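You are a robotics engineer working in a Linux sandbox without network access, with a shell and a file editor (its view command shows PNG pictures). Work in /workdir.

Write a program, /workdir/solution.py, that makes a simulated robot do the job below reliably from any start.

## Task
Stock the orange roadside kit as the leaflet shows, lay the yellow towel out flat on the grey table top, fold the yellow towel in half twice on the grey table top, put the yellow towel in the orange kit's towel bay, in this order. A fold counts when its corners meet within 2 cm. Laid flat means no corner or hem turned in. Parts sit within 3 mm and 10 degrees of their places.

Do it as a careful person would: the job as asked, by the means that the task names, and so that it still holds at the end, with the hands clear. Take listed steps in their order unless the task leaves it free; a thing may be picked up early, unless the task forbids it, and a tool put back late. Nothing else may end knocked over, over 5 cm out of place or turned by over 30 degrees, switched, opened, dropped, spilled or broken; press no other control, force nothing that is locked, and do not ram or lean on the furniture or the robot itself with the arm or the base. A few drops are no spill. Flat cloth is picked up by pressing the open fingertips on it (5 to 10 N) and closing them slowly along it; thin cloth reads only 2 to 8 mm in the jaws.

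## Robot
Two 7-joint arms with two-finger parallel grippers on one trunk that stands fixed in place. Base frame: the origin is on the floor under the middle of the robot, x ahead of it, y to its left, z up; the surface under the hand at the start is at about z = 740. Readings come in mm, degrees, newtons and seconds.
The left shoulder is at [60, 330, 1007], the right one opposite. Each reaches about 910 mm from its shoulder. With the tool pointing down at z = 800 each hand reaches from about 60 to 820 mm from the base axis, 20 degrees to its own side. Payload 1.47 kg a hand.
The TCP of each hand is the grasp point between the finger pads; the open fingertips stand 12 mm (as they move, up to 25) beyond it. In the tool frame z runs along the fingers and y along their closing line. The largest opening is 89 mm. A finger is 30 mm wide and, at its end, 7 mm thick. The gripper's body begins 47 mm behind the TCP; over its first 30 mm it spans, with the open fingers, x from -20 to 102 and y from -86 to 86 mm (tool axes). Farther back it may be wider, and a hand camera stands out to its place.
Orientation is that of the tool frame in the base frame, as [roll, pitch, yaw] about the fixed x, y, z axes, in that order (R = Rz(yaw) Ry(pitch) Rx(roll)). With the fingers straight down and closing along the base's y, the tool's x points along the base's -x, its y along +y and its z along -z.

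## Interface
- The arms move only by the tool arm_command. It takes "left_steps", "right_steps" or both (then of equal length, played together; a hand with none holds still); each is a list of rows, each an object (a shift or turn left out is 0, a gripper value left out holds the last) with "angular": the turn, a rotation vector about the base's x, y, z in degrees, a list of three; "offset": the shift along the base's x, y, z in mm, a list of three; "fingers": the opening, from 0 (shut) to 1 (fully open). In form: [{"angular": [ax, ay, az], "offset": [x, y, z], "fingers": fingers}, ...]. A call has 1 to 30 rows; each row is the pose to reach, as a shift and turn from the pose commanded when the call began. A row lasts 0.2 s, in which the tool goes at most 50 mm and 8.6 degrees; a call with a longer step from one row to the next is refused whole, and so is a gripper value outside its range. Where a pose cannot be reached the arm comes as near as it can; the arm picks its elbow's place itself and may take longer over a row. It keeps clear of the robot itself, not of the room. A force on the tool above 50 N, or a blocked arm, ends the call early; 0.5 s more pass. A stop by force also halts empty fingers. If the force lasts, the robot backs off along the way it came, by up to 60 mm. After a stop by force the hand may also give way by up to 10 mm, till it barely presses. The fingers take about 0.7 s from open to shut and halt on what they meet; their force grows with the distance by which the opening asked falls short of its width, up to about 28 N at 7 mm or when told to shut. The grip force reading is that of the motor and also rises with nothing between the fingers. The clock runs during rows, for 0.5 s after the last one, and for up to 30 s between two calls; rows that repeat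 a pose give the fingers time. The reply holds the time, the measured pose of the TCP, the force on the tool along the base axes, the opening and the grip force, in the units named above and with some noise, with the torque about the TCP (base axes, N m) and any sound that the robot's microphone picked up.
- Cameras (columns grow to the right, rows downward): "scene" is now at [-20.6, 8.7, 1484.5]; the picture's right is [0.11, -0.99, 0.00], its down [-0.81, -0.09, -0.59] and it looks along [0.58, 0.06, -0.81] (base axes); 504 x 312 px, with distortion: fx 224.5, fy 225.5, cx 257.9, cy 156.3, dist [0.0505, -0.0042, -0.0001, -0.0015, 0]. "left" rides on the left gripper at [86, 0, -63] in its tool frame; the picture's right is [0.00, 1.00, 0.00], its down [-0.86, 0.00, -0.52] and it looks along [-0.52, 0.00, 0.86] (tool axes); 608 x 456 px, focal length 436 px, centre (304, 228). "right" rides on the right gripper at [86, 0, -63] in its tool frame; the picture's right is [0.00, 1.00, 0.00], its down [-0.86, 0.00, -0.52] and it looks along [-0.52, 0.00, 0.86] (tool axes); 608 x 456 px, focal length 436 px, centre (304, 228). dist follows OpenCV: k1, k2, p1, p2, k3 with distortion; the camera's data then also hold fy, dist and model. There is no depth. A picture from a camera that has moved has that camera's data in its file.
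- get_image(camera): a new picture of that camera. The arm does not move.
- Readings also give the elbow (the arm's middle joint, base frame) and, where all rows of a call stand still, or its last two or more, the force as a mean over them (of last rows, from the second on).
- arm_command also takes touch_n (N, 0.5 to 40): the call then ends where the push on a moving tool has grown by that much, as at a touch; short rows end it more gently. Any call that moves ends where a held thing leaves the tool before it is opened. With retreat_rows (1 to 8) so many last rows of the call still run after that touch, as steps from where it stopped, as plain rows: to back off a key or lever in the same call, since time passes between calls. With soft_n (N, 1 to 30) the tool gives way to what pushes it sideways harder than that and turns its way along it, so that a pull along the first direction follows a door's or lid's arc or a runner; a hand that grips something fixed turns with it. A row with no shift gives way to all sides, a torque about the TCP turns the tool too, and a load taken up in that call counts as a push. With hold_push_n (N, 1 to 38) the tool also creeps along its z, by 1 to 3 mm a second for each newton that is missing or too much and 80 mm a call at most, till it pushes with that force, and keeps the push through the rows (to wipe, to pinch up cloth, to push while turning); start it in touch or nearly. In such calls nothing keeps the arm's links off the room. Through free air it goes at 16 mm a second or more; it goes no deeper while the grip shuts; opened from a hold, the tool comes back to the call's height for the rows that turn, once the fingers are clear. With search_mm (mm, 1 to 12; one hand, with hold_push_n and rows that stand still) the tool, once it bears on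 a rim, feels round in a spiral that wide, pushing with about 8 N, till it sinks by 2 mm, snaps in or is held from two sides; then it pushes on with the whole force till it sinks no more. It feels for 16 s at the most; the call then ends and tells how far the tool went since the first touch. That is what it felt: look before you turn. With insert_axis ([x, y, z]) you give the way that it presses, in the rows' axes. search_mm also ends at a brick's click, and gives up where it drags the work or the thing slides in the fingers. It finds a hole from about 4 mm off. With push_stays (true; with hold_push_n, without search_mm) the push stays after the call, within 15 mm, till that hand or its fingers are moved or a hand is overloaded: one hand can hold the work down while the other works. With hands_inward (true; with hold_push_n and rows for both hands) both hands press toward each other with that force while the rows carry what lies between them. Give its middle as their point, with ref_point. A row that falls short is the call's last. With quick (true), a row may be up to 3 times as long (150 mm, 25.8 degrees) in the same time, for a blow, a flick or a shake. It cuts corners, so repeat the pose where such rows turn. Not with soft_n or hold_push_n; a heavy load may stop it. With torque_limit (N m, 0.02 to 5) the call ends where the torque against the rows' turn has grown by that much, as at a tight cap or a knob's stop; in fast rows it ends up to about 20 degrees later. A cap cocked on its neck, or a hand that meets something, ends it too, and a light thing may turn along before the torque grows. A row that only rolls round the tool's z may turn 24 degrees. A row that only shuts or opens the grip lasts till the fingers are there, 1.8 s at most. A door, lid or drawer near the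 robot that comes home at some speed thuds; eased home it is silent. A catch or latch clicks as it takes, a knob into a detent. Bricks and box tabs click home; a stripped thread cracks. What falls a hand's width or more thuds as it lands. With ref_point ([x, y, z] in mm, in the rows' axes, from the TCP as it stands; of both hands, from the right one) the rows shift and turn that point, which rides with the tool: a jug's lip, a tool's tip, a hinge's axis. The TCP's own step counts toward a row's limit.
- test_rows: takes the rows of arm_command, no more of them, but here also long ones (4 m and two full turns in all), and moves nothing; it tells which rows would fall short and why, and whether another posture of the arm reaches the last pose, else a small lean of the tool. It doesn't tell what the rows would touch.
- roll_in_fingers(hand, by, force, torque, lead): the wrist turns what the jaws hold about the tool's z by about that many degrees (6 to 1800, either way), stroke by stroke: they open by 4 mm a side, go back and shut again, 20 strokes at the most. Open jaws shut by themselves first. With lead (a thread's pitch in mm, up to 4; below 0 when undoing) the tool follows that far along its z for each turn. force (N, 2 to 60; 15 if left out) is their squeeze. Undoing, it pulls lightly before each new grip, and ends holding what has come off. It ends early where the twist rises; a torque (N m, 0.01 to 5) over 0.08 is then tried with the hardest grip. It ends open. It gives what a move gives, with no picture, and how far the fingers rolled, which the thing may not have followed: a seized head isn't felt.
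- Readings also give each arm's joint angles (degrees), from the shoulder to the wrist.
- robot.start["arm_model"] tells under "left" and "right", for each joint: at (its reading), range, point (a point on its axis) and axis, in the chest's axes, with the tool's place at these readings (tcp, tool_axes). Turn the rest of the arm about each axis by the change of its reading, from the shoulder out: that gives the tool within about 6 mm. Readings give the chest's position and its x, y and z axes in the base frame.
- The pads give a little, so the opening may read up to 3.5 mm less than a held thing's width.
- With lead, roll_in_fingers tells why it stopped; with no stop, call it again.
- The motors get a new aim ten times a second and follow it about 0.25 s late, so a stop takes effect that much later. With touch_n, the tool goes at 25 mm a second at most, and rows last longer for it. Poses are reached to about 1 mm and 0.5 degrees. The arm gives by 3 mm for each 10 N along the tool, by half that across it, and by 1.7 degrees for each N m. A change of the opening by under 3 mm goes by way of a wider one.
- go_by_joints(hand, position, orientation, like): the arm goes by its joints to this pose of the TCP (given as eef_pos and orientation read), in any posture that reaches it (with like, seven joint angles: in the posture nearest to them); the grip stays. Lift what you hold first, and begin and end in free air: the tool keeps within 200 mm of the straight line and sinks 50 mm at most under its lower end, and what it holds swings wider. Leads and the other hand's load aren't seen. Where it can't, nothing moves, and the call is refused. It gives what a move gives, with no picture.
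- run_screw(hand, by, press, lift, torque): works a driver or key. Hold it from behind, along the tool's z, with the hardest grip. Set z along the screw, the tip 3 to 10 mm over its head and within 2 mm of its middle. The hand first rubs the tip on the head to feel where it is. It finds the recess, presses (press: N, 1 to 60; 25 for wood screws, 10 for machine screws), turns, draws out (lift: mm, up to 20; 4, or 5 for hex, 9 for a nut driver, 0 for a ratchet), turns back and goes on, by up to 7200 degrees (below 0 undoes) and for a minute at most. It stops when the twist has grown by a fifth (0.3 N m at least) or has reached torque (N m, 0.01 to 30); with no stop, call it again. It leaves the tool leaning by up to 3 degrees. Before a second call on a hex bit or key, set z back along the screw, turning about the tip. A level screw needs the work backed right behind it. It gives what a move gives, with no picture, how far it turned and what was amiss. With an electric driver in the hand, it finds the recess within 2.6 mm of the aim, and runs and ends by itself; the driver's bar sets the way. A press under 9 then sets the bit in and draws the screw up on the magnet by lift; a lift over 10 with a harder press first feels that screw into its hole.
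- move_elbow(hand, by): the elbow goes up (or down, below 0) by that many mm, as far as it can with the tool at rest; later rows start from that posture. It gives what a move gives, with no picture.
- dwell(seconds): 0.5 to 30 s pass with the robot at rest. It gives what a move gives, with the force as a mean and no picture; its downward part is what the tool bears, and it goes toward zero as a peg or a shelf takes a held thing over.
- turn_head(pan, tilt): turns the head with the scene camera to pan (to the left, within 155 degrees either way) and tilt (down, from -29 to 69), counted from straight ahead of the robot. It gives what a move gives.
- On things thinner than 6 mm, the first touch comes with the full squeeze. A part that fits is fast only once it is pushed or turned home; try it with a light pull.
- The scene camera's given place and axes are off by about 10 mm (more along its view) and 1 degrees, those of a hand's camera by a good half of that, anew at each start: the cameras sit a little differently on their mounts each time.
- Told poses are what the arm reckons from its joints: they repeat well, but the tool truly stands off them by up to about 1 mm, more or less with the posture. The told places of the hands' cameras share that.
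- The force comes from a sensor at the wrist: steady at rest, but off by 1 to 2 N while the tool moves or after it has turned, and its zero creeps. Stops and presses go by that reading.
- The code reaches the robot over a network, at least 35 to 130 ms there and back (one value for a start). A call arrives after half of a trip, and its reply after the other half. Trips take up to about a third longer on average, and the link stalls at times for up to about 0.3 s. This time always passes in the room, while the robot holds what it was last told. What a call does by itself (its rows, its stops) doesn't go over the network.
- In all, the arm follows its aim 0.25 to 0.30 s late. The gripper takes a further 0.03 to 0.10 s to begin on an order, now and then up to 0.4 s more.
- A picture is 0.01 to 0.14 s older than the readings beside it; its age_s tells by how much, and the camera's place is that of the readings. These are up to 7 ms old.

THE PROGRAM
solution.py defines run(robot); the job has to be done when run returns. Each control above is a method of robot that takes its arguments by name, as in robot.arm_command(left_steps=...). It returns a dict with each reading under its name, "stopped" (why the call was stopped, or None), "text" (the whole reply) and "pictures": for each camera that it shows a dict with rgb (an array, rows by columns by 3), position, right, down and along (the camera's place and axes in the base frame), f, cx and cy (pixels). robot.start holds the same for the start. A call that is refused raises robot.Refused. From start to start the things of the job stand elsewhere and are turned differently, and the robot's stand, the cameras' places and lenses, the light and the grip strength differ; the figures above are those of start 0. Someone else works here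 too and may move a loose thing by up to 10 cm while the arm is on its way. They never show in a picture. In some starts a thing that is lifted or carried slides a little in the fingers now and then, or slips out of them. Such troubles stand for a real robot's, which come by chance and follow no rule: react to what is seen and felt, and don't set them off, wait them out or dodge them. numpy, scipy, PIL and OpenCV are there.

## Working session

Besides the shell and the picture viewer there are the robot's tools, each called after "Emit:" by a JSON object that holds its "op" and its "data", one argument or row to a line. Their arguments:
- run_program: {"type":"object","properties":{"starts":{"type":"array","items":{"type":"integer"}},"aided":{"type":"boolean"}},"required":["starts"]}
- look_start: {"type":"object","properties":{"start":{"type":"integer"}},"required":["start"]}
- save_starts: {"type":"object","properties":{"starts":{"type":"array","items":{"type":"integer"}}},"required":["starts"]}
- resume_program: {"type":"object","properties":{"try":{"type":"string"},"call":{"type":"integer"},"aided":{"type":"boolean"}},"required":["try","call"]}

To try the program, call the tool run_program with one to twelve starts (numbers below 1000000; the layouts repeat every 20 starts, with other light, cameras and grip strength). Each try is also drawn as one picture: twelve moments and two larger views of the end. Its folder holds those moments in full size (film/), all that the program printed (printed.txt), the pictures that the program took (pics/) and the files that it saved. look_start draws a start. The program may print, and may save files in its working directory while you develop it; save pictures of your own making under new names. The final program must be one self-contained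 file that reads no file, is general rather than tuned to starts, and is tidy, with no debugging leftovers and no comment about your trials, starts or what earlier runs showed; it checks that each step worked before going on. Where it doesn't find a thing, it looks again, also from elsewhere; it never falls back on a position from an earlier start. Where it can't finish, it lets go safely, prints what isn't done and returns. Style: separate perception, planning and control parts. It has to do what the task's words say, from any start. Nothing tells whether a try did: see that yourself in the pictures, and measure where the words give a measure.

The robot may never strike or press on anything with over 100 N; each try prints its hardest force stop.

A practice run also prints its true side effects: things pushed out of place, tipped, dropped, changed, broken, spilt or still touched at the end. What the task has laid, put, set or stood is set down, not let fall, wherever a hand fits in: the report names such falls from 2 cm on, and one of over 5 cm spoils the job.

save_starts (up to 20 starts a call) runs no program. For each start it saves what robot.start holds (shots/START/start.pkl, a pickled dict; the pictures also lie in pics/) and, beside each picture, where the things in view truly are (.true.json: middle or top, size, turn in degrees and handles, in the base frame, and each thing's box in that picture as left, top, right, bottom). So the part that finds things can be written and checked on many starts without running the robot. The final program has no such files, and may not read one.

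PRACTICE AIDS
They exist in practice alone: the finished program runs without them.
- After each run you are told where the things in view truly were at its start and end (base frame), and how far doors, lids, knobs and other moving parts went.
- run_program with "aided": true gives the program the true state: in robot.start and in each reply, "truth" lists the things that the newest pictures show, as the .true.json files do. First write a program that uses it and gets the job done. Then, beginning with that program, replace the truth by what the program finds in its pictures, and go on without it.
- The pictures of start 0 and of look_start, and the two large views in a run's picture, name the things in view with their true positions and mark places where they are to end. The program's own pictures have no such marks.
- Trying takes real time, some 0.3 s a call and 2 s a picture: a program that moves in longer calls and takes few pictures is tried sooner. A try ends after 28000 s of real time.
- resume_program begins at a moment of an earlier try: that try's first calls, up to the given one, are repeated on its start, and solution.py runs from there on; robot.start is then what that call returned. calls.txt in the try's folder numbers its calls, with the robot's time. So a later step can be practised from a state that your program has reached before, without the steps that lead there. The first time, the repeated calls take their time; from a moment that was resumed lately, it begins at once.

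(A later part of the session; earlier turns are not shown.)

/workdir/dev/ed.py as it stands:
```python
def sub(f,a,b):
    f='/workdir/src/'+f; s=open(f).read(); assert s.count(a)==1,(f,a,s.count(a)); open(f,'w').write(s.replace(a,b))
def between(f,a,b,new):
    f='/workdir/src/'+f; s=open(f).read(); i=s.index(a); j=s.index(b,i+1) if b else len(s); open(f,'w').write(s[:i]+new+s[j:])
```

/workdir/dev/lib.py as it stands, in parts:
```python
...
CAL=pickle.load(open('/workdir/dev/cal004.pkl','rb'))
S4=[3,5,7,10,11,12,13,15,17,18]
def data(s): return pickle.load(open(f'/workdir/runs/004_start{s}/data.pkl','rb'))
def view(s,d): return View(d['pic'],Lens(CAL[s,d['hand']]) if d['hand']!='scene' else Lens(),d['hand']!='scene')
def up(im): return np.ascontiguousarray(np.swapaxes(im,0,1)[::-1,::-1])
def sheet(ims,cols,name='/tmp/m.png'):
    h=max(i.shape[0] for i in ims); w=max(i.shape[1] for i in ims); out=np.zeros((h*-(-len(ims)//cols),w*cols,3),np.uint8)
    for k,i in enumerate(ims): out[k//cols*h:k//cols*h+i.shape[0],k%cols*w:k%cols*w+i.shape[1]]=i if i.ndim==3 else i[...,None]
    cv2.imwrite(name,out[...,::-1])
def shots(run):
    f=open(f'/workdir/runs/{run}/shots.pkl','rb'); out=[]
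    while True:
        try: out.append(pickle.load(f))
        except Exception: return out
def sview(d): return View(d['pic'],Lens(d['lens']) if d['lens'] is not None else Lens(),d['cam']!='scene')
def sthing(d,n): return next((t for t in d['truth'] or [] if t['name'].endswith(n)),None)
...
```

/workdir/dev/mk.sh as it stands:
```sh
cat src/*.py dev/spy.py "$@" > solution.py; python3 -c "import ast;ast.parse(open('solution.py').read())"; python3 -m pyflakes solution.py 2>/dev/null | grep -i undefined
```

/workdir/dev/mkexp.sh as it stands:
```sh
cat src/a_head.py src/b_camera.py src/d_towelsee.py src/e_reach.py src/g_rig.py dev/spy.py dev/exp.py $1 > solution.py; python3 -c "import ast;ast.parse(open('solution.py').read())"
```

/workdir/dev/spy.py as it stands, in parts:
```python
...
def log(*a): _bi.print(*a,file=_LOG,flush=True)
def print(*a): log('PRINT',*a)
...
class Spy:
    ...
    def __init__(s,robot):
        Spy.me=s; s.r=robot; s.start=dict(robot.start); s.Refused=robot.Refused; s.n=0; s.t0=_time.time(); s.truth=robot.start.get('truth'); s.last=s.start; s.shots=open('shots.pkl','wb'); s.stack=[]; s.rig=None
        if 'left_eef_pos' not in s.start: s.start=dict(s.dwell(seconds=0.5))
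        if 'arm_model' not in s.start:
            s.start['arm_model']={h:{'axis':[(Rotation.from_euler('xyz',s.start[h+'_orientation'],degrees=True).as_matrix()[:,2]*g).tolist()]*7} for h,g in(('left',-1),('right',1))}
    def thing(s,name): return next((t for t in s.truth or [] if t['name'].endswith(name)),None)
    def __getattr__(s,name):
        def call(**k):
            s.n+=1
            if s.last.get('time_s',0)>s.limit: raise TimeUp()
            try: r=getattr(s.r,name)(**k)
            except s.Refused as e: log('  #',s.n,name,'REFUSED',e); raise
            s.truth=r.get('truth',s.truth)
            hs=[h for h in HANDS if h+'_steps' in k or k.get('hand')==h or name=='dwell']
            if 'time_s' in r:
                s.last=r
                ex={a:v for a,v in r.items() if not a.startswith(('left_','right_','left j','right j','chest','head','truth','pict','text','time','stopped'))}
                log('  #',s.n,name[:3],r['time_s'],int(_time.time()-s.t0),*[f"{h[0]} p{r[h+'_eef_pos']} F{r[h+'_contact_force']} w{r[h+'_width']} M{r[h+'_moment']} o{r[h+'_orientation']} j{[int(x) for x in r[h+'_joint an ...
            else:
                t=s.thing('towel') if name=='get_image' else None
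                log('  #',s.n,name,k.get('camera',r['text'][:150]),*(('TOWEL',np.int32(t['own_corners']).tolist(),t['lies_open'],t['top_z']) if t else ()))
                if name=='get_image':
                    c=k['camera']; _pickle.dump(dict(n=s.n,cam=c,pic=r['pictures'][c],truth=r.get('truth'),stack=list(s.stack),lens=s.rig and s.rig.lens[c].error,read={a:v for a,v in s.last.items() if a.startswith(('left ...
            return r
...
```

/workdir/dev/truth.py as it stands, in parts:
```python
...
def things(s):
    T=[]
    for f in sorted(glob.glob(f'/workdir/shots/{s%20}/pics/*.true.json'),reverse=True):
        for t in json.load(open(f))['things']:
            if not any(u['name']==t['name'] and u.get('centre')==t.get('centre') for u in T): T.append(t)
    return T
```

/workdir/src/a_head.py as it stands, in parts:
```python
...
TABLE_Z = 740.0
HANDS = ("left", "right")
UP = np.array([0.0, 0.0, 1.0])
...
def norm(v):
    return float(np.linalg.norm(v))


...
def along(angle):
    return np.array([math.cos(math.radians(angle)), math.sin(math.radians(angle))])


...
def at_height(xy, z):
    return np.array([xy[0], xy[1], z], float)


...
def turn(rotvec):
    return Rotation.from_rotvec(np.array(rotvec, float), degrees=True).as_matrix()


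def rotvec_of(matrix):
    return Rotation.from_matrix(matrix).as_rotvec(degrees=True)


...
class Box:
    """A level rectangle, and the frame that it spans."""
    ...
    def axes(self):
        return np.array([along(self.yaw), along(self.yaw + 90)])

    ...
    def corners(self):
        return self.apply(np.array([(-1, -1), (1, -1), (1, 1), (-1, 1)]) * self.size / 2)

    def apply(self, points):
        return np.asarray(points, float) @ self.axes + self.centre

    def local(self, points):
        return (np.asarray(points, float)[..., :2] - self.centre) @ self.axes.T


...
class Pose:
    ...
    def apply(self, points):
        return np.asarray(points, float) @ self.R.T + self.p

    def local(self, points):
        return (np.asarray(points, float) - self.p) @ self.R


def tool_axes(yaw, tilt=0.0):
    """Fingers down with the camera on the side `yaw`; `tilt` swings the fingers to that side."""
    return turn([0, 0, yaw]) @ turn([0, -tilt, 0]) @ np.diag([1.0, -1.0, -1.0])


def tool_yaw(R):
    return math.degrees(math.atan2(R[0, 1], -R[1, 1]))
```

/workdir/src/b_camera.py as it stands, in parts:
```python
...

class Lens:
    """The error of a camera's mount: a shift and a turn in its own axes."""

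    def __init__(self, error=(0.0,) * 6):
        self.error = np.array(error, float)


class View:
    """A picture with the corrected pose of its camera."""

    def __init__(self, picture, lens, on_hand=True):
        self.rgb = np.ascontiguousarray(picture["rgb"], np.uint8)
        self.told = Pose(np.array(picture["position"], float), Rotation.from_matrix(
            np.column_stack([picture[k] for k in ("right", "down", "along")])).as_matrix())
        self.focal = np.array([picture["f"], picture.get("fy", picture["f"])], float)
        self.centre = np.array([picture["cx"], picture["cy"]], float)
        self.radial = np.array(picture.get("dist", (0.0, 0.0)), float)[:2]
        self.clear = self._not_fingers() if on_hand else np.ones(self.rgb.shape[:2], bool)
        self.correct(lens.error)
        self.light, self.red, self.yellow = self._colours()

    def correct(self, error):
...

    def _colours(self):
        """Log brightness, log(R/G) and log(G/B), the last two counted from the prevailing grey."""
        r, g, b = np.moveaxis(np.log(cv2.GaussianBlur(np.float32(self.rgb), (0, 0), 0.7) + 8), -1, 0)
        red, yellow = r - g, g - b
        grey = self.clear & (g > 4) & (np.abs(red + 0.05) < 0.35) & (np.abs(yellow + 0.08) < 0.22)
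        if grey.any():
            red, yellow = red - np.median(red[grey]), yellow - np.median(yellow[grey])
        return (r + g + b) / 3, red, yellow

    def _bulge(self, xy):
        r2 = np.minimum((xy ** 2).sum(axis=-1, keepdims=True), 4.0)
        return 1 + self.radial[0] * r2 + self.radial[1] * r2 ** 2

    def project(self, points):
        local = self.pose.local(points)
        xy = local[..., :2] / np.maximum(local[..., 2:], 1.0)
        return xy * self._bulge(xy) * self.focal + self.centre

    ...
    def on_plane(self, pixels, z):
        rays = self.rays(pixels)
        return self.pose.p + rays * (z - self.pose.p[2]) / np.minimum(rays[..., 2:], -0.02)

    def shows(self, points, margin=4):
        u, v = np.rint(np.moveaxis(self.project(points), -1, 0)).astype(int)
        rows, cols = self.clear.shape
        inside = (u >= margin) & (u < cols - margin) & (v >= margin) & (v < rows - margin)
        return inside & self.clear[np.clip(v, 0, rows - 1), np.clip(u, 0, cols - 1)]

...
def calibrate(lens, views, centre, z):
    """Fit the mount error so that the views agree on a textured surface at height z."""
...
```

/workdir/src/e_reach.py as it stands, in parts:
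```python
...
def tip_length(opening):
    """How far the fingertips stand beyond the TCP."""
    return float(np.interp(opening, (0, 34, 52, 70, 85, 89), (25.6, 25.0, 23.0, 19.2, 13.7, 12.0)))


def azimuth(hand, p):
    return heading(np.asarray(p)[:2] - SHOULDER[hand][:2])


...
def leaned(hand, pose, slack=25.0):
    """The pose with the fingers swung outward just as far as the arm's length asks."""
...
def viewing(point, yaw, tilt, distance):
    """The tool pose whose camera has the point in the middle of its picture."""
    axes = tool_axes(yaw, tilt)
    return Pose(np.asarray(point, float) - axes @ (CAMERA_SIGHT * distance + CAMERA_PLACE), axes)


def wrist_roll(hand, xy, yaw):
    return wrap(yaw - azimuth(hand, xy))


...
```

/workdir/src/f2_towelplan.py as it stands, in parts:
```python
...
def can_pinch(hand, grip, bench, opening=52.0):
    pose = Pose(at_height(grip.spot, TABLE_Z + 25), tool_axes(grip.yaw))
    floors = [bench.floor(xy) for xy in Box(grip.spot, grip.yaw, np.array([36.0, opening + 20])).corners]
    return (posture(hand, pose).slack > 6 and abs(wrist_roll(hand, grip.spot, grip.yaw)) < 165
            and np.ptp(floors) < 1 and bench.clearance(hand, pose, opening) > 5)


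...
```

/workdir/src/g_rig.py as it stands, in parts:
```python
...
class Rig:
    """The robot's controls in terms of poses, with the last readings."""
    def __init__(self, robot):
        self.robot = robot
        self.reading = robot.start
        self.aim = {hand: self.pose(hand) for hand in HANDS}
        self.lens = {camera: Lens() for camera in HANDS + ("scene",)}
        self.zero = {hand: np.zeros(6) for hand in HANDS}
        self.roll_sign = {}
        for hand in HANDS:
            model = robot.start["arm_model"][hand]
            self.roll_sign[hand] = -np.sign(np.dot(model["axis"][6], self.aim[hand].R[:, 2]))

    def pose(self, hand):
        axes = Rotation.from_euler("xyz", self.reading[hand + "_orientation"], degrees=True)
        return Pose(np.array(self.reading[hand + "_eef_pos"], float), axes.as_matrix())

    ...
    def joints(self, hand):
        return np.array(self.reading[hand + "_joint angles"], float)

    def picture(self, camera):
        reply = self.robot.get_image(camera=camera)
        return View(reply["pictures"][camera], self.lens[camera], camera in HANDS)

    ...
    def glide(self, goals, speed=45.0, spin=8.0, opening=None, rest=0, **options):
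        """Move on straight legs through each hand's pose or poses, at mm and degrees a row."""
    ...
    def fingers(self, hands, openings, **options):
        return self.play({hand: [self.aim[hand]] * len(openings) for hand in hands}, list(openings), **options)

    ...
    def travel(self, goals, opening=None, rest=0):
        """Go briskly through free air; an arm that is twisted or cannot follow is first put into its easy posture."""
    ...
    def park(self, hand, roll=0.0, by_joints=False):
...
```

View /tmp/m.png

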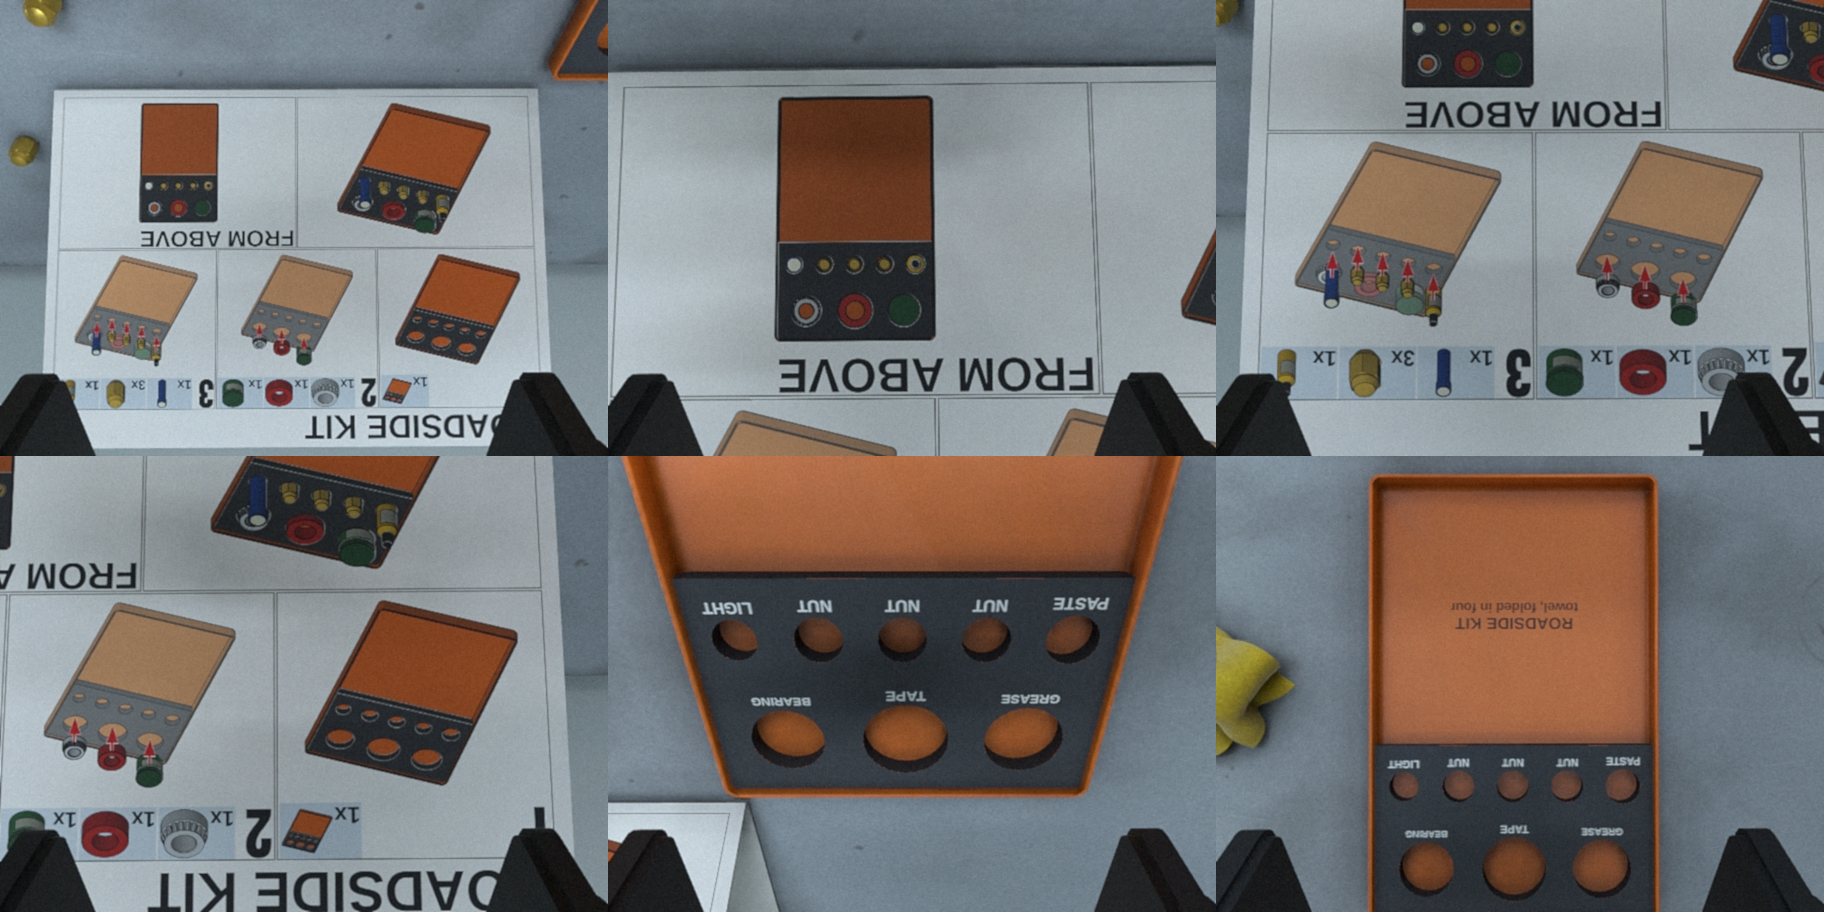

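```bash
cd /workdir && cat > /tmp/t.py <<'E'
exec(open('/workdir/dev/lib.py').read())
np.set_printoptions(precision=2)
def raw(v,P):
    P=np.array(P,float); ok=v.shows(P,8)
    if not ok.any(): return None
    u=np.int32(v.project(P[ok])); c=np.log(np.median(np.float32(v.rgb[u[:,1],u[:,0]]),axis=0)+8); return [c[0]-c[1],c[1]-c[2],c.mean()]
rng=np.random.default_rng(0)
for s in S4:
    D=data(s); T={t['name']:t for d in D[:9] for t in d['truth']}; b=np.array(T['spares board']['centre']); out={}
    for d in D:
        if d['hand']!='right': continue
        v=view(s,d); P=v.on_plane(rng.uniform([0,0],[608,456],(400,2)),740); B=Box(b[:2],T['spares board']['yaw']+90); L=np.abs(B.local(P))
        tab=P[((L[:,0]>170)|(L[:,1]>105))&(P[:,0]>T['grey table top']['centre'][0]-340)&(P[:,1]<b[1]+190)&(P[:,0]<b[0]+330)&(P[:,1]>b[1]-280)]
        if len(tab)>20: out.setdefault('table',[]).append(raw(v,tab))
        bo=P[(L[:,0]<135)&(L[:,1]<70)]
        if len(bo)>20: out.setdefault('board',[]).append(raw(v,bo))
    print(s,*[f'{k} {np.median(x,0)} lo{np.min(x,0)-np.median(x,0)} hi{np.max(x,0)-np.median(x,0)}' for k,x in out.items()])
print([ (d['tag'] if isinstance(d['tag'],str) else 'p',d['hand'],np.int32(d['pic']['position']).tolist()) for d in D[:11]])
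print(T['roadside kit leaflet'],T['spares board'])
E
python3 /tmp/t.py
```

```text
Traceback (most recent call last):
  File "/tmp/t.py", line 13, in <module>
    tab=P[((L[:,0]>170)|(L[:,1]>105))&(P[:,0]>T['grey table top']['centre'][0]-340)&(P[:,1]<b[1]+190)&(P[:,0]<b[0]+330)&(P[:,1]>b[1]-280)]
                                              ~~~~~~~~~~~~~~~~~~~^^^^^^^^^^
KeyError: 'centre'
```

```bash
cd /workdir && sed -i "s/T\['grey table top'\]\['centre'\]\[0\]-340/T['orange kit tray']['centre'][0]-190/" /tmp/t.py; python3 /tmp/t.py
```

```text
3 table [0.   0.03 4.94] lo[-0.02 -0.02 -0.19] hi[0.05 0.04 0.11] board [0.14 0.3  5.03] lo[-0.02 -0.03 -0.19] hi[0.01 0.03 0.16]
5 table [-0.03 -0.01  5.  ] lo[-0.02 -0.01 -0.1 ] hi[0.01 0.01 0.12] board [0.12 0.25 5.1 ] lo[-0.01 -0.04 -0.12] hi[0.01 0.04 0.06]
7 table [-0.01  0.04  4.98] lo[-0.04 -0.06 -0.21] hi[0.14 0.04 0.19] board [0.13 0.31 5.05] lo[-0.03 -0.05 -0.22] hi[0.03 0.03 0.16]
10 table [-0.07 -0.08  4.92] lo[-0.01 -0.01 -0.14] hi[0.05 0.03 0.14] board [0.08 0.19 5.03] lo[-0.01 -0.04 -0.22] hi[0.02 0.03 0.2 ]
11 table [-0.19 -0.09  4.85] lo[-0.02 -0.04 -0.22] hi[0.06 0.58 0.24] board [-0.02  0.16  4.98] lo[-0.01 -0.02 -0.17] hi[0.03 0.03 0.19]
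12 table [-0.05 -0.01  4.89] lo[-0.01 -0.01 -0.15] hi[0.03 0.01 0.08] board [0.11 0.26 5.02] lo[-0.01 -0.03 -0.31] hi[0.01 0.04 0.1 ]
13 table [-0.07 -0.06  4.87] lo[-0.01 -0.01 -0.14] hi[0.02 0.02 0.07] board [0.09 0.22 4.96] lo[-0.01 -0.02 -0.43] hi[0.01 0.03 0.11]
15 table [0.02 0.06 4.96] lo[-0.05 -0.05 -0.1 ] hi[0.06 0.08 0.14] board [0.19 0.32 5.02] lo[-0.04 -0.02 -0.2 ] hi[0.03 0.05 0.16]
17 table [0.01 0.02 4.91] lo[-0.06 -0.07 -0.11] hi[0.07 0.06 0.09] board [0.11 0.25 4.99] lo[-0.01 -0.03 -0.13] hi[0.01 0.01 0.18]
18 table [-0.04 -0.03  4.84] lo[-0.01 -0.02 -0.12] hi[0.04 0.02 0.16] board [0.11 0.24 5.01] lo[-0.01 -0.02 -0.17] hi[0.03 0.04 0.07]
[('scene', 'scene', [-28, 12, 1476]), ('tray', 'left', [473, 403, 1154]), ('survey', 'right', [562, -204, 1163]), ('tray', 'left', [539, 312, 996]), ('survey', 'right', [502, -204, 1135]), ('tray', 'left', [438, 404, 1000]), ('survey', 'right', [530, -282, 1136]), ('tray', 'left', [522, 499, 997]), ('survey', 'right', [411, -203, 1143]), ('towel', 'left', [457, 121, 1141]), ('towel', 'left', [594, 122, 1094])]
{'name': 'roadside kit leaflet', 'centre': [746.0, 155.0, 873.0], 'size': [420.0, 193.0, 265.0], 'yaw': -91.0, 'tilt': 0, 'foot_top_z': [740.0, 1005.0]} {'name': 'spares board', 'centre': [410.0, -205.0, 744.0], 'size': [170.0, 300.0, 9.0], 'yaw': -90.0, 'tilt': 0, 'foot_top_z': [740.0, 749.0]}
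```

```bash
cd /workdir && python3 - <<'E'
exec(open('dev/ed.py').read())
between('b_camera.py','class Lens:','class View:','''def log_colours(rgb):
    """Log brightness, and the tint as log(R/G) and log(G/B)."""
    logs = np.log(cv2.GaussianBlur(np.float32(rgb), (0, 0), 0.7) + 8)
    return logs.mean(axis=2), logs[..., :2] - logs[..., 1:]


def prevailing_grey(light, tint, guess, tolerance):
    grey = (light > 4) & (np.abs(tint - guess) < tolerance).all(axis=2)
    return np.median(tint[grey], axis=0) if grey.mean() > 0.1 else np.float32(guess)


class Lens:
    """A camera's colour cast, and the error of its mount: a shift and a turn in its own axes."""

    def __init__(self, picture):
        self.grey = prevailing_grey(*log_colours(picture["rgb"]), (-0.05, -0.08), (0.35, 0.22))
        self.error = np.zeros(6)


''')
sub('b_camera.py','''        self.light, self.red, self.yellow = self._colours()
''','''        self.light, tint = log_colours(self.rgb)
        self.red, self.yellow = cv2.split(tint - prevailing_grey(self.light, tint, lens.grey, 0.11))
        self._shades = {}
''')
between('b_camera.py','    def _colours(self):','    def _bulge','''    def shade(self, name, blur=1.0):
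        """How much each pixel has of a named colour."""
        if (name, blur) not in self._shades:
            self._shades[name, blur] = cv2.GaussianBlur(np.float32(SHADES[name](self)), (0, 0), blur)
        return self._shades[name, blur]

    def read(self, image, pixels):
        """An image's values at pixels; NaN where the picture does not show the room."""
        columns, rows = np.moveaxis(pixels, -1, 0)
        values = ndimage.map_coordinates(image, [rows, columns], order=1)
        return np.where(ndimage.map_coordinates(self.clear, [rows, columns], order=0), values, np.nan)

''')
sub('b_camera.py','def log_colours','''def ramp(values, low, high):
    return np.clip((values - low) / (high - low), 0, 1)


SHADES = {
    "gold": lambda v: ramp(v.yellow - v.red, 0.16, 0.46) * ramp(v.red, -0.15, 0.0),
    "red": lambda v: ramp(v.red - v.yellow, 0.22, 0.6),
    "green": lambda v: ramp(-v.red, 0.06, 0.26) * ramp(v.yellow - v.red, 0.1, 0.3),
    "blue": lambda v: ramp(-v.yellow - v.red, 0.2, 0.7) * ramp(-v.yellow, 0.05, 0.2),
    "orange": lambda v: ramp(v.red, 0.2, 0.5) * ramp(v.yellow, 0.12, 0.3),
    "wood": lambda v: ramp(v.red + v.yellow, 0.1, 0.32) * ramp(v.red + v.yellow, 0.9, 0.65),
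    "light": lambda v: 4 * v.light,
}


def log_colours''')
s=open('dev/lib.py').read()
s=s.replace("def view(s,d): return View(d['pic'],Lens(CAL[s,d['hand']]) if d['hand']!='scene' else Lens(),d['hand']!='scene')",'''import functools
data=functools.cache(data)
@functools.cache
def _grey(run,cam): return Lens({'rgb':cv2.imread(f'/workdir/runs/{run}/pics/000_{cam}.png')[...,::-1]}).grey
class L_:
    def __init__(s,grey,error): s.grey=np.float32(grey); s.error=np.array(error,float)
def view(s,d): return View(d['pic'],L_(_grey(f'004_start{s}',d['hand']),CAL.get((s,d['hand']),np.zeros(6))),d['hand']!='scene')''')
s=s.replace("try: out.append(pickle.load(f))","try: out.append(dict(pickle.load(f),run=run))")
s=s.replace("def sview(d): return View(d['pic'],Lens(d['lens']) if d['lens'] is not None else Lens(),d['cam']!='scene')","def sview(d): return View(d['pic'],L_(d['grey'] if 'grey' in d else _grey(d['run'],d['cam']),d['lens']),d['cam']!='scene')")
open('dev/lib.py','w').write(s)
sub('g_rig.py','{camera: Lens() for camera in HANDS + ("scene",)}','{camera: Lens(picture) for camera, picture in robot.start["pictures"].items()}')
s=open('dev/spy.py').read()
s=s.replace("lens=s.rig and s.rig.lens[c].error,","lens=s.rig.lens[c].error,grey=s.rig.lens[c].grey,")
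s=s.replace("        if 'arm_model' not in s.start:\n","        if 'arm_model' not in s.start or len(s.start.get('pictures',()))<3:\n            s.start['pictures']={c:{'rgb':np.full((9,9,3),128)} for c in('left','right','scene')}\n")
open('dev/spy.py','w').write(s)
E
cat > /tmp/t.py <<'E'
exec(open('/workdir/dev/lib.py').read())
ims=[]
for s in (3,11,13):
    D=data(s); T={t['name']:t for d in D[:11] for t in d['truth']}; l=T['roadside kit leaflet']; B=Box(np.array(l['centre'][:2]),l['yaw']+90)
    print(s,l,[ _grey(f'004_start{s}',c).round(2).tolist() for c in ('left','right','scene')])
    for d in (D[0],D[10]):
        v=view(s,d); im=v.rgb.copy()
        for top,col in ((50,(255,0,0)),(96,(0,0,255))):
            P=[at_height(B.apply([x,y]),z) for x,y,z in((-96,210,740),(-96,-210,740),(top,-210,1005),(top,210,1005))]
            cv2.polylines(im,[np.int32(v.project(P))],True,col,1)
        ims.append(im)
sheet(ims[::2]+ims[1::2],3)
E
python3 /tmp/t.py
```

```text
3 {'name': 'roadside kit leaflet', 'centre': [818.0, 168.0, 873.0], 'size': [420.0, 193.0, 265.0], 'yaw': -80.0, 'tilt': 0, 'foot_top_z': [740.0, 1005.0]} [[-0.009999999776482582, 0.019999999552965164], [-0.009999999776482582, 0.029999999329447746], [0.019999999552965164, 0.019999999552965164]]
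11 {'name': 'roadside kit leaflet', 'centre': [874.0, 142.0, 873.0], 'size': [420.0, 193.0, 265.0], 'yaw': -98.0, 'tilt': 0, 'foot_top_z': [740.0, 1005.0]} [[-0.12999999523162842, -0.07999999821186066], [-0.1899999976158142, -0.10999999940395355], [-0.12999999523162842, -0.07000000029802322]]
13 {'name': 'roadside kit leaflet', 'centre': [845.0, 40.0, 873.0], 'size': [420.0, 193.0, 265.0], 'yaw': -92.0, 'tilt': 0, 'foot_top_z': [740.0, 1005.0]} [[-0.10000000149011612, -0.07000000029802322], [-0.07000000029802322, -0.05999999865889549], [-0.03999999910593033, -0.05000000074505806]]
```

View /tmp/m.png

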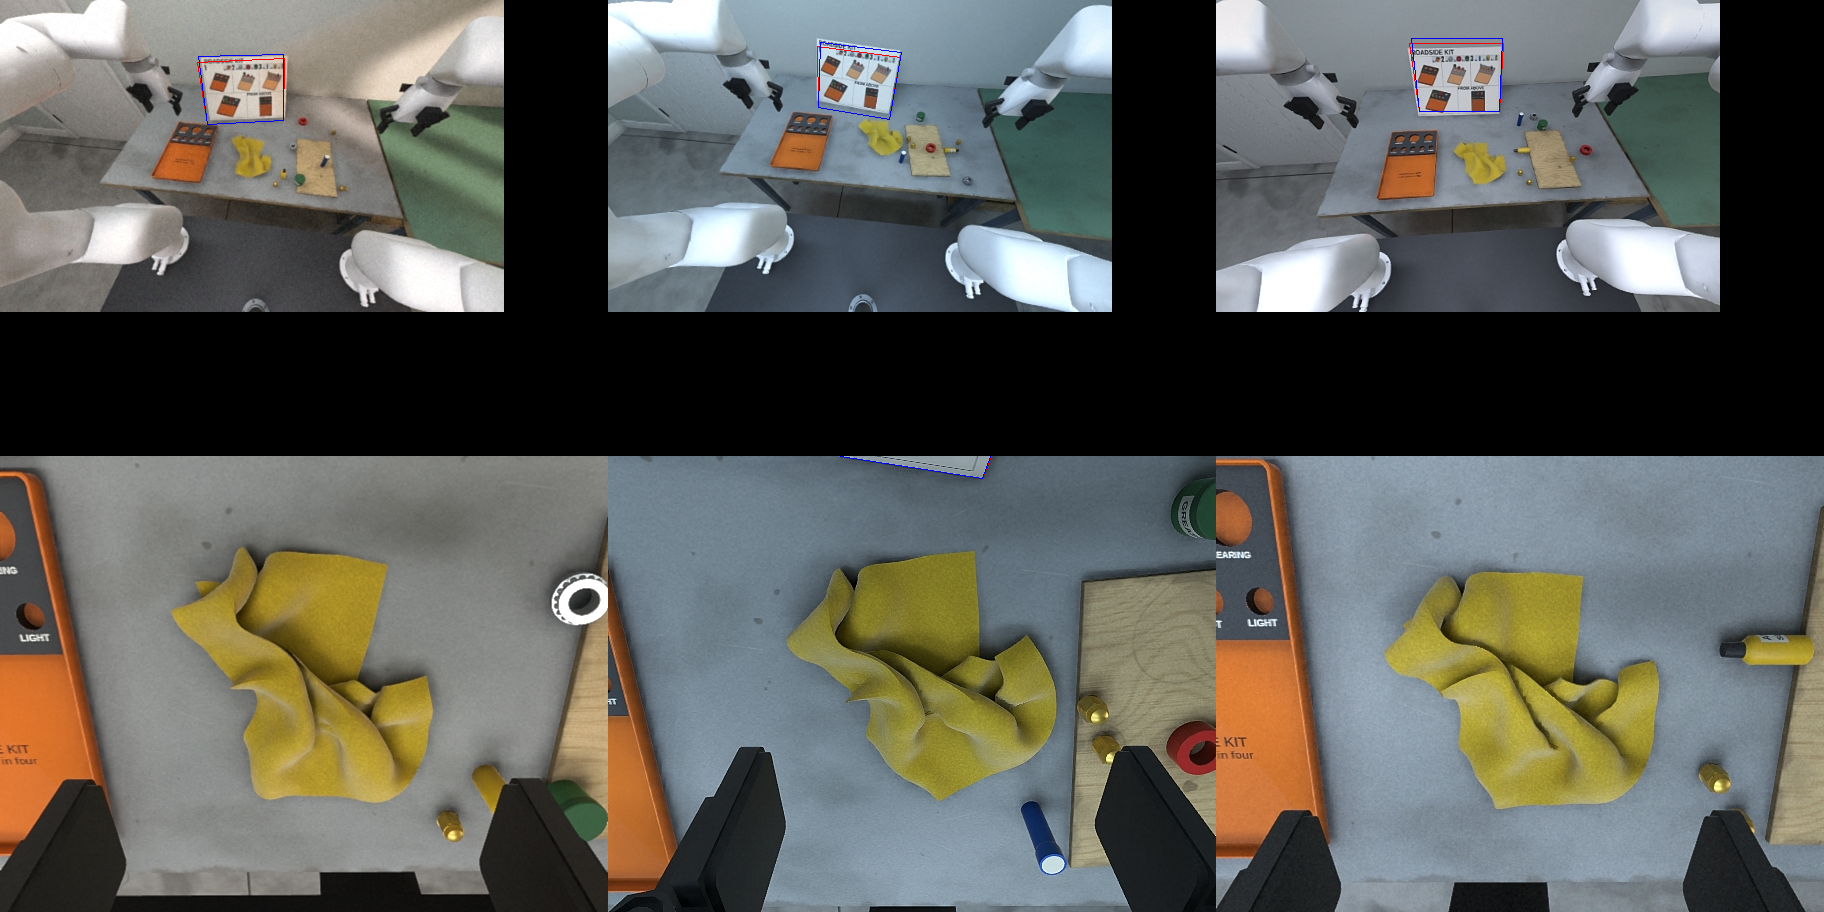

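```bash
cd /workdir && cat dev/truth.py; python3 - <<'E'
exec(open('/workdir/dev/lib.py').read())
exec(open('/workdir/dev/truth.py').read().split('if __name__')[0])
for s in range(20):
    T=things(s); T=T if isinstance(T,list) else list(T.values())
    g=lambda n:next(t for t in T if t['name'].endswith(n))
    tr,b,l,w=g('tray'),g('board'),g('leaflet'),g('towel'); t=np.array(tr['centre'][:2])
    B=Box(np.array(b['centre'][:2])-t,b['yaw']+90,np.array([300,170.])); L=Box(np.array(l['centre'][:2])-t,l['yaw']+90,np.array([193,420.]))
    print(s,t,'board',B.centre,B.yaw,'maxy',B.corners[:,1].max().round(),'leaf front',L.corners[0].round(),L.corners[3].round(),'towel',np.array(w['centre'][:2])-t)
E
```

```text
import json,glob,numpy as np
def things(s):
    T=[]
    for f in sorted(glob.glob(f'/workdir/shots/{s%20}/pics/*.true.json'),reverse=True):
        for t in json.load(open(f))['things']:
            if not any(u['name']==t['name'] and u.get('centre')==t.get('centre') for u in T): T.append(t)
    return T
0 [522. 405.] board [   7. -652.] 1.0 maxy -564.0 leaf front [ 188. -524.] [ 188. -104.] towel [ -43. -285.]Traceback (most recent call last):
  File "<stdin>", line 6, in <module>
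  File "<stdin>", line 5, in <lambda>
StopIteration
```

```bash
cd /workdir && python3 - <<'E'
exec(open('/workdir/dev/lib.py').read())
exec(open('/workdir/dev/truth.py').read().split('if __name__')[0])
for s in range(20):
    T=things(s)
    g=lambda n:next((t for t in T if t['name'].endswith(n)),dict(centre=[np.nan]*3,yaw=0))
    tr,b,l,w=g('tray'),g('board'),g('leaflet'),g('towel'); t=np.array(tr['centre'][:2])
    B=Box(np.array(b['centre'][:2])-t,b['yaw']+90,np.array([300,170.])); L=Box(np.array(l['centre'][:2])-t,l['yaw']+90,np.array([193,420.]))
    print(s,t,'board',B.centre,B.yaw,'maxy',B.corners[:,1].max().round(),'leaf front',L.corners[0].round(),L.corners[3].round(),'towel',np.array(w['centre'][:2])-t)
E
```

```text
0 [522. 405.] board [   7. -652.] 1.0 maxy -564.0 leaf front [ 188. -524.] [ 188. -104.] towel [ -43. -285.]
1 [572. 305.] board [ -43. -619.] 1.0 maxy -531.0 leaf front [nan nan] [nan nan] towel [ -56. -298.]
2 [472. 305.] board [ -29. -599.] -1.0 maxy -511.0 leaf front [nan nan] [nan nan] towel [  19. -303.]
3 [472. 405.] board [ -12. -610.] 0.0 maxy -525.0 leaf front [nan nan] [nan nan] towel [   8. -296.]
4 [472. 405.] board [   6. -601.] -2.0 maxy -511.0 leaf front [ 220. -534.] [ 227. -114.] towel [  58. -312.]
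5 [422. 455.] board [ -12. -610.] 0.0 maxy -525.0 leaf front [ 293. -599.] [ 242. -182.] towel [ -63. -286.]
6 [522. 355.] board [nan nan] 90 maxy nan leaf front [ 226. -472.] [219. -52.] towel [ -54. -352.]
7 [422. 355.] board [ -12. -610.] 0.0 maxy -525.0 leaf front [ 153. -527.] [ 297. -133.] towel [   5. -287.]
8 [472. 405.] board [ -12. -610.] 0.0 maxy -525.0 leaf front [ 183. -437.] [284. -30.] towel [  69. -299.]
9 [572. 405.] board [nan nan] 90 maxy nan leaf front [nan nan] [nan nan] towel [  -2. -255.]
10 [472. 255.] board [ -12. -610.] 0.0 maxy -525.0 leaf front [ 216. -639.] [ 209. -219.] towel [  14. -318.]
11 [522. 355.] board [   9. -592.] 5.0 maxy -494.0 leaf front [nan nan] [nan nan] towel [  67. -361.]
12 [472. 305.] board [ -20. -608.] -1.0 maxy -520.0 leaf front [ 273. -446.] [207. -31.] towel [   2. -248.]
13 [472. 255.] board [ -12. -610.] 0.0 maxy -525.0 leaf front [nan nan] [nan nan] towel [  -9. -287.]
14 [472. 405.] board [ -12. -610.] 0.0 maxy -525.0 leaf front [ 209. -606.] [ 187. -186.] towel [ -24. -324.]
15 [422. 255.] board [ -25. -574.] -7.0 maxy -471.0 leaf front [ 233. -468.] [255. -48.] towel [  14. -311.]
16 [472. 405.] board [ -12. -610.] 0.0 maxy -525.0 leaf front [ 258. -419.] [236.   1.] towel [ -14. -296.]
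17 [572. 405.] board [ -12. -610.] 0.0 maxy -525.0 leaf front [nan nan] [nan nan] towel [ -52. -282.]
18 [422. 405.] board [ -12. -610.] 0.0 maxy -525.0 leaf front [ 224. -458.] [231. -38.] towel [  34. -282.]
19 [522. 355.] board [   1. -609.] 0.0 maxy -524.0 leaf front [ 196. -559.] [ 181. -139.] towel [ -49. -292.]
```

```bash
cd /workdir && cat > src/c1_scene.py <<'E'
# =============================================================================
# Perception: the tray, the board and the leaflet
# =============================================================================

BAY_Z, BOARD_Z, FOAM_Z, RIM_Z = TABLE_Z + np.array([4.0, 9.0, 15.0, 20.0])
TRAY_SIZE, BAY_SIZE, BOARD_SIZE = np.array([(336.0, 216.0), (196.0, 204.0), (300.0, 170.0)])
BAY_MIDDLE, FOAM_MIDDLE = (-65.0, 0.0), (100.0, 0.0)
LEAFLET_SIZE, LEAFLET_SLOPE = np.array([305.0, 420.0]), 59.0


E
cat > src/c2_parts.py <<'E'
# =============================================================================
# Perception: the parts
# =============================================================================

E
cat > src/f0_bench.py <<'E'
# =============================================================================
# Planning: room for the hands
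# =============================================================================

HEAP_HEIGHT = 56.0


def hand_boxes(opening):
    """The hand as boxes in the tool frame, each by its lowest and its highest corner."""
    tip, half = tip_length(opening), opening / 2
    finger = [((-15, half, tip - 18), (15, half + 7, tip)), ((-15, half, tip - 42), (15, half + 15, tip - 18)),
              ((-20, half, -47), (20, half + 42, tip - 42))]
    mirrored = [((x0, -y1, z0), (x1, -y0, z1)) for (x0, y0, z0), (x1, y1, z1) in finger]
    body = [((-20, -86, -77), (40, 86, -47)), ((20, -50, -77), (102, 50, -47)), ((20, -50, -115), (122, 50, -60)),
            ((-62, -86, -170), (60, 86, -77)), ((-55, -55, -310), (55, 55, -170))]
    return np.array(finger + mirrored + body, float)


def grid_over(box, step):
    ticks = [np.linspace(-side / 2, side / 2, int(side / step) + 2) for side in box.size]
    return box.apply(list(itertools.product(*ticks)))


def way_between(hand, start, goal):
    """Poses along a straight move, with the wrist rolling the way round that it will take."""
    rolls = [wrist_roll(hand, pose.p, tool_yaw(pose.R)) + azimuth(hand, pose.p) for pose in (start, goal)]
    yaw = rolls[1] - rolls[0]
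    lean = rotvec_of(turn(-UP * yaw) @ goal.R @ start.R.T)
    count = int(max(norm(goal.p - start.p) / 20, abs(yaw) / 12, 1))
    return [Pose(start.p + (goal.p - start.p) * t, turn(UP * yaw * t) @ turn(lean * t) @ start.R)
            for t in np.linspace(0, 1, count + 1)]


@dataclass
class Bench:
    """What stands where on the table."""
    tray: Box
    board: Box
    leaflet: Box
    heap: np.ndarray = None
    parts: list = field(default_factory=list)

    @property
    def bay(self):
        return Box(self.tray.apply(BAY_MIDDLE), self.tray.yaw, BAY_SIZE)

    def floor(self, points):
        height = np.full(np.shape(points)[:-1], TABLE_Z)
        inner = replace(self.tray, size=TRAY_SIZE - 14)
        for box, z in ((self.board, BOARD_Z), (self.tray, RIM_Z), (inner, FOAM_Z), (self.bay, BAY_Z)):
            height = np.where((np.abs(box.local(points)) < box.size / 2 + 1).all(axis=-1), z, height)
        return height

    def obstacles(self, but=None):
        """Points on everything that stands up from the floor."""
        face = grid_over(Box(np.array([LEAFLET_SIZE[0] / 2, 0]), 0, LEAFLET_SIZE), 22)
        run, rise = np.outer(along(LEAFLET_SLOPE), face[:, 0])
        leaflet = np.column_stack([self.leaflet.apply(np.column_stack([run, face[:, 1]])), TABLE_Z + rise])
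        edges = leaflet[np.abs(face[:, 1]) > LEAFLET_SIZE[1] / 2 - 1]
        flanks = [edges - np.outer(edges[:, 2] - TABLE_Z, UP) * share for share in (0.25, 0.5, 0.75, 1.0)]
        return np.vstack([leaflet, *flanks, *(part.surface() for part in self.parts if part is not but)])

    def clearance(self, pose, opening, obstacles=None):
        """The hand's distance from the nearest obstacle."""
        points = pose.local(self.obstacles() if obstacles is None else obstacles)[:, None]
        boxes = hand_boxes(opening)
        return math.sqrt((np.maximum(np.maximum(boxes[:, 0] - points, points - boxes[:, 1]), 0) ** 2).sum(axis=2).min())

    def headroom(self, pose, opening):
        """The hand's height above the floor."""
        corners = pose.apply([corner for box in hand_boxes(opening) for corner in itertools.product(*box.T)])
        return float((corners[:, 2] - self.floor(corners)).min())


E
python3 - <<'E'
exec(open('/workdir/dev/ed.py').read())
sub('f2_towelplan.py','bench.clearance(hand, pose, opening)','bench.clearance(pose, opening)')
sub('f2_towelplan.py','floors = [bench.floor(xy) for xy in Box(grip.spot, grip.yaw, np.array([36.0, opening + 20])).corners]','floors = bench.floor(Box(grip.spot, grip.yaw, np.array([36.0, opening + 20])).corners)')
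E
cat > /tmp/e.py <<'E'
def run(robot):
    S=Spy(robot); rig=Rig(S); known={}
    def note():
        for t in S.truth or []:
            known[(t['name'],)+(tuple(t['centre']) if 'nut' in t['name'] else ())]=t
    def shot(h,tag):
        S.stack[:]=[tag]; v=rig.picture(h); note(); return v
    get=lambda n:next((t for k,t in known.items() if k[0].endswith(n)),None)
    note()
    for h in HANDS: rig.park(h,by_joints=True)
    S.turn_head(pan=0,tilt=50); shot('scene','scene')
    tray=np.array(get('tray')['centre']); bo=np.array(get('board')['centre']) if get('board') else tray+[-12,-610,-6]; f=tray+[100,0,5]
    V={h:[] for h in HANDS}
    for yaw,tilt,d in((0,20,360),(-60,0,260),(0,0,240),(70,20,280)):
        rig.glide({'left':viewing(f-[60,0,0]*np.array(d>300),yaw,tilt,d),'right':viewing(bo,-yaw,tilt,d)},speed=70,spin=16,rest=2)
        for h in HANDS: V[h].append(shot(h,'cal'))
    log('CAL',calibrate(rig.lens['left'],V['left'],f,755),rig.lens['left'].error.round(2).tolist(),calibrate(rig.lens['right'],V['right'],bo,749),rig.lens['right'].error.round(2).tolist())
    rig.travel({'left':viewing(tray+[170,-300,0],0,50,500),'right':viewing(bo+[-60,-60,0],0,31,430)},rest=2); shot('left','leaf'); shot('right','survey')
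    rig.park('left')
    for o,tilt in(((170,-60),45),((170,110),45),((-60,110),31)):
        rig.travel({'right':viewing(bo+[*o,0],0,tilt,430)},rest=2); shot('right','survey')
    l=get('leaflet'); B=Bench(Box(tray[:2],0,TRAY_SIZE),Box(bo[:2],0,BOARD_SIZE),Box(Box(np.array(l['centre'][:2]),l['yaw']+90).apply([-96,0]),l['yaw']+90))
    _pickle.dump(known,open('known.pkl','wb'))
    for k,t in list(known.items()):
        if any(n in k[0] for n in('pot','tape','bearing','bottle','nut','penlight')):
            c=np.array(t['centre']); poses=[leaned('right',Pose(at_height(c,865),tool_axes(azimuth('right',c)+r))) for r in (-105,0,105)]
            poses=[p for p in poses if B.clearance(p,89)>15]
            if rig.roll_sign['right']*rig.joints('right')[6]>0: poses=poses[::-1]
            log('PART',k,c,len(poses))
            for p in poses:
                if min(B.clearance(q,89) for q in way_between('right',rig.aim['right'],p))<10: log('VIA'); rig.park('right',wrist_roll('right',p.p,tool_yaw(p.R)))
                try: rig.travel({'right':p},rest=2); shot('right',('part',t))
                except Trouble as e: print(e)
    if tray[0]==522 and tray[1]==405:
        rig.park('right'); P=np.array([450,-50,900.])
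        rig.travel({'right':Pose(P,tool_axes(-90))}); rig.travel({'left':viewing(P+[0,0,20],-90,100,260)},rest=2)
        for o in (89,40,20): rig.fingers(['right'],[o]*2); shot('left',('gripper',o))
E
sh dev/mk.sh /tmp/e.py
```

```text
(no output)
```

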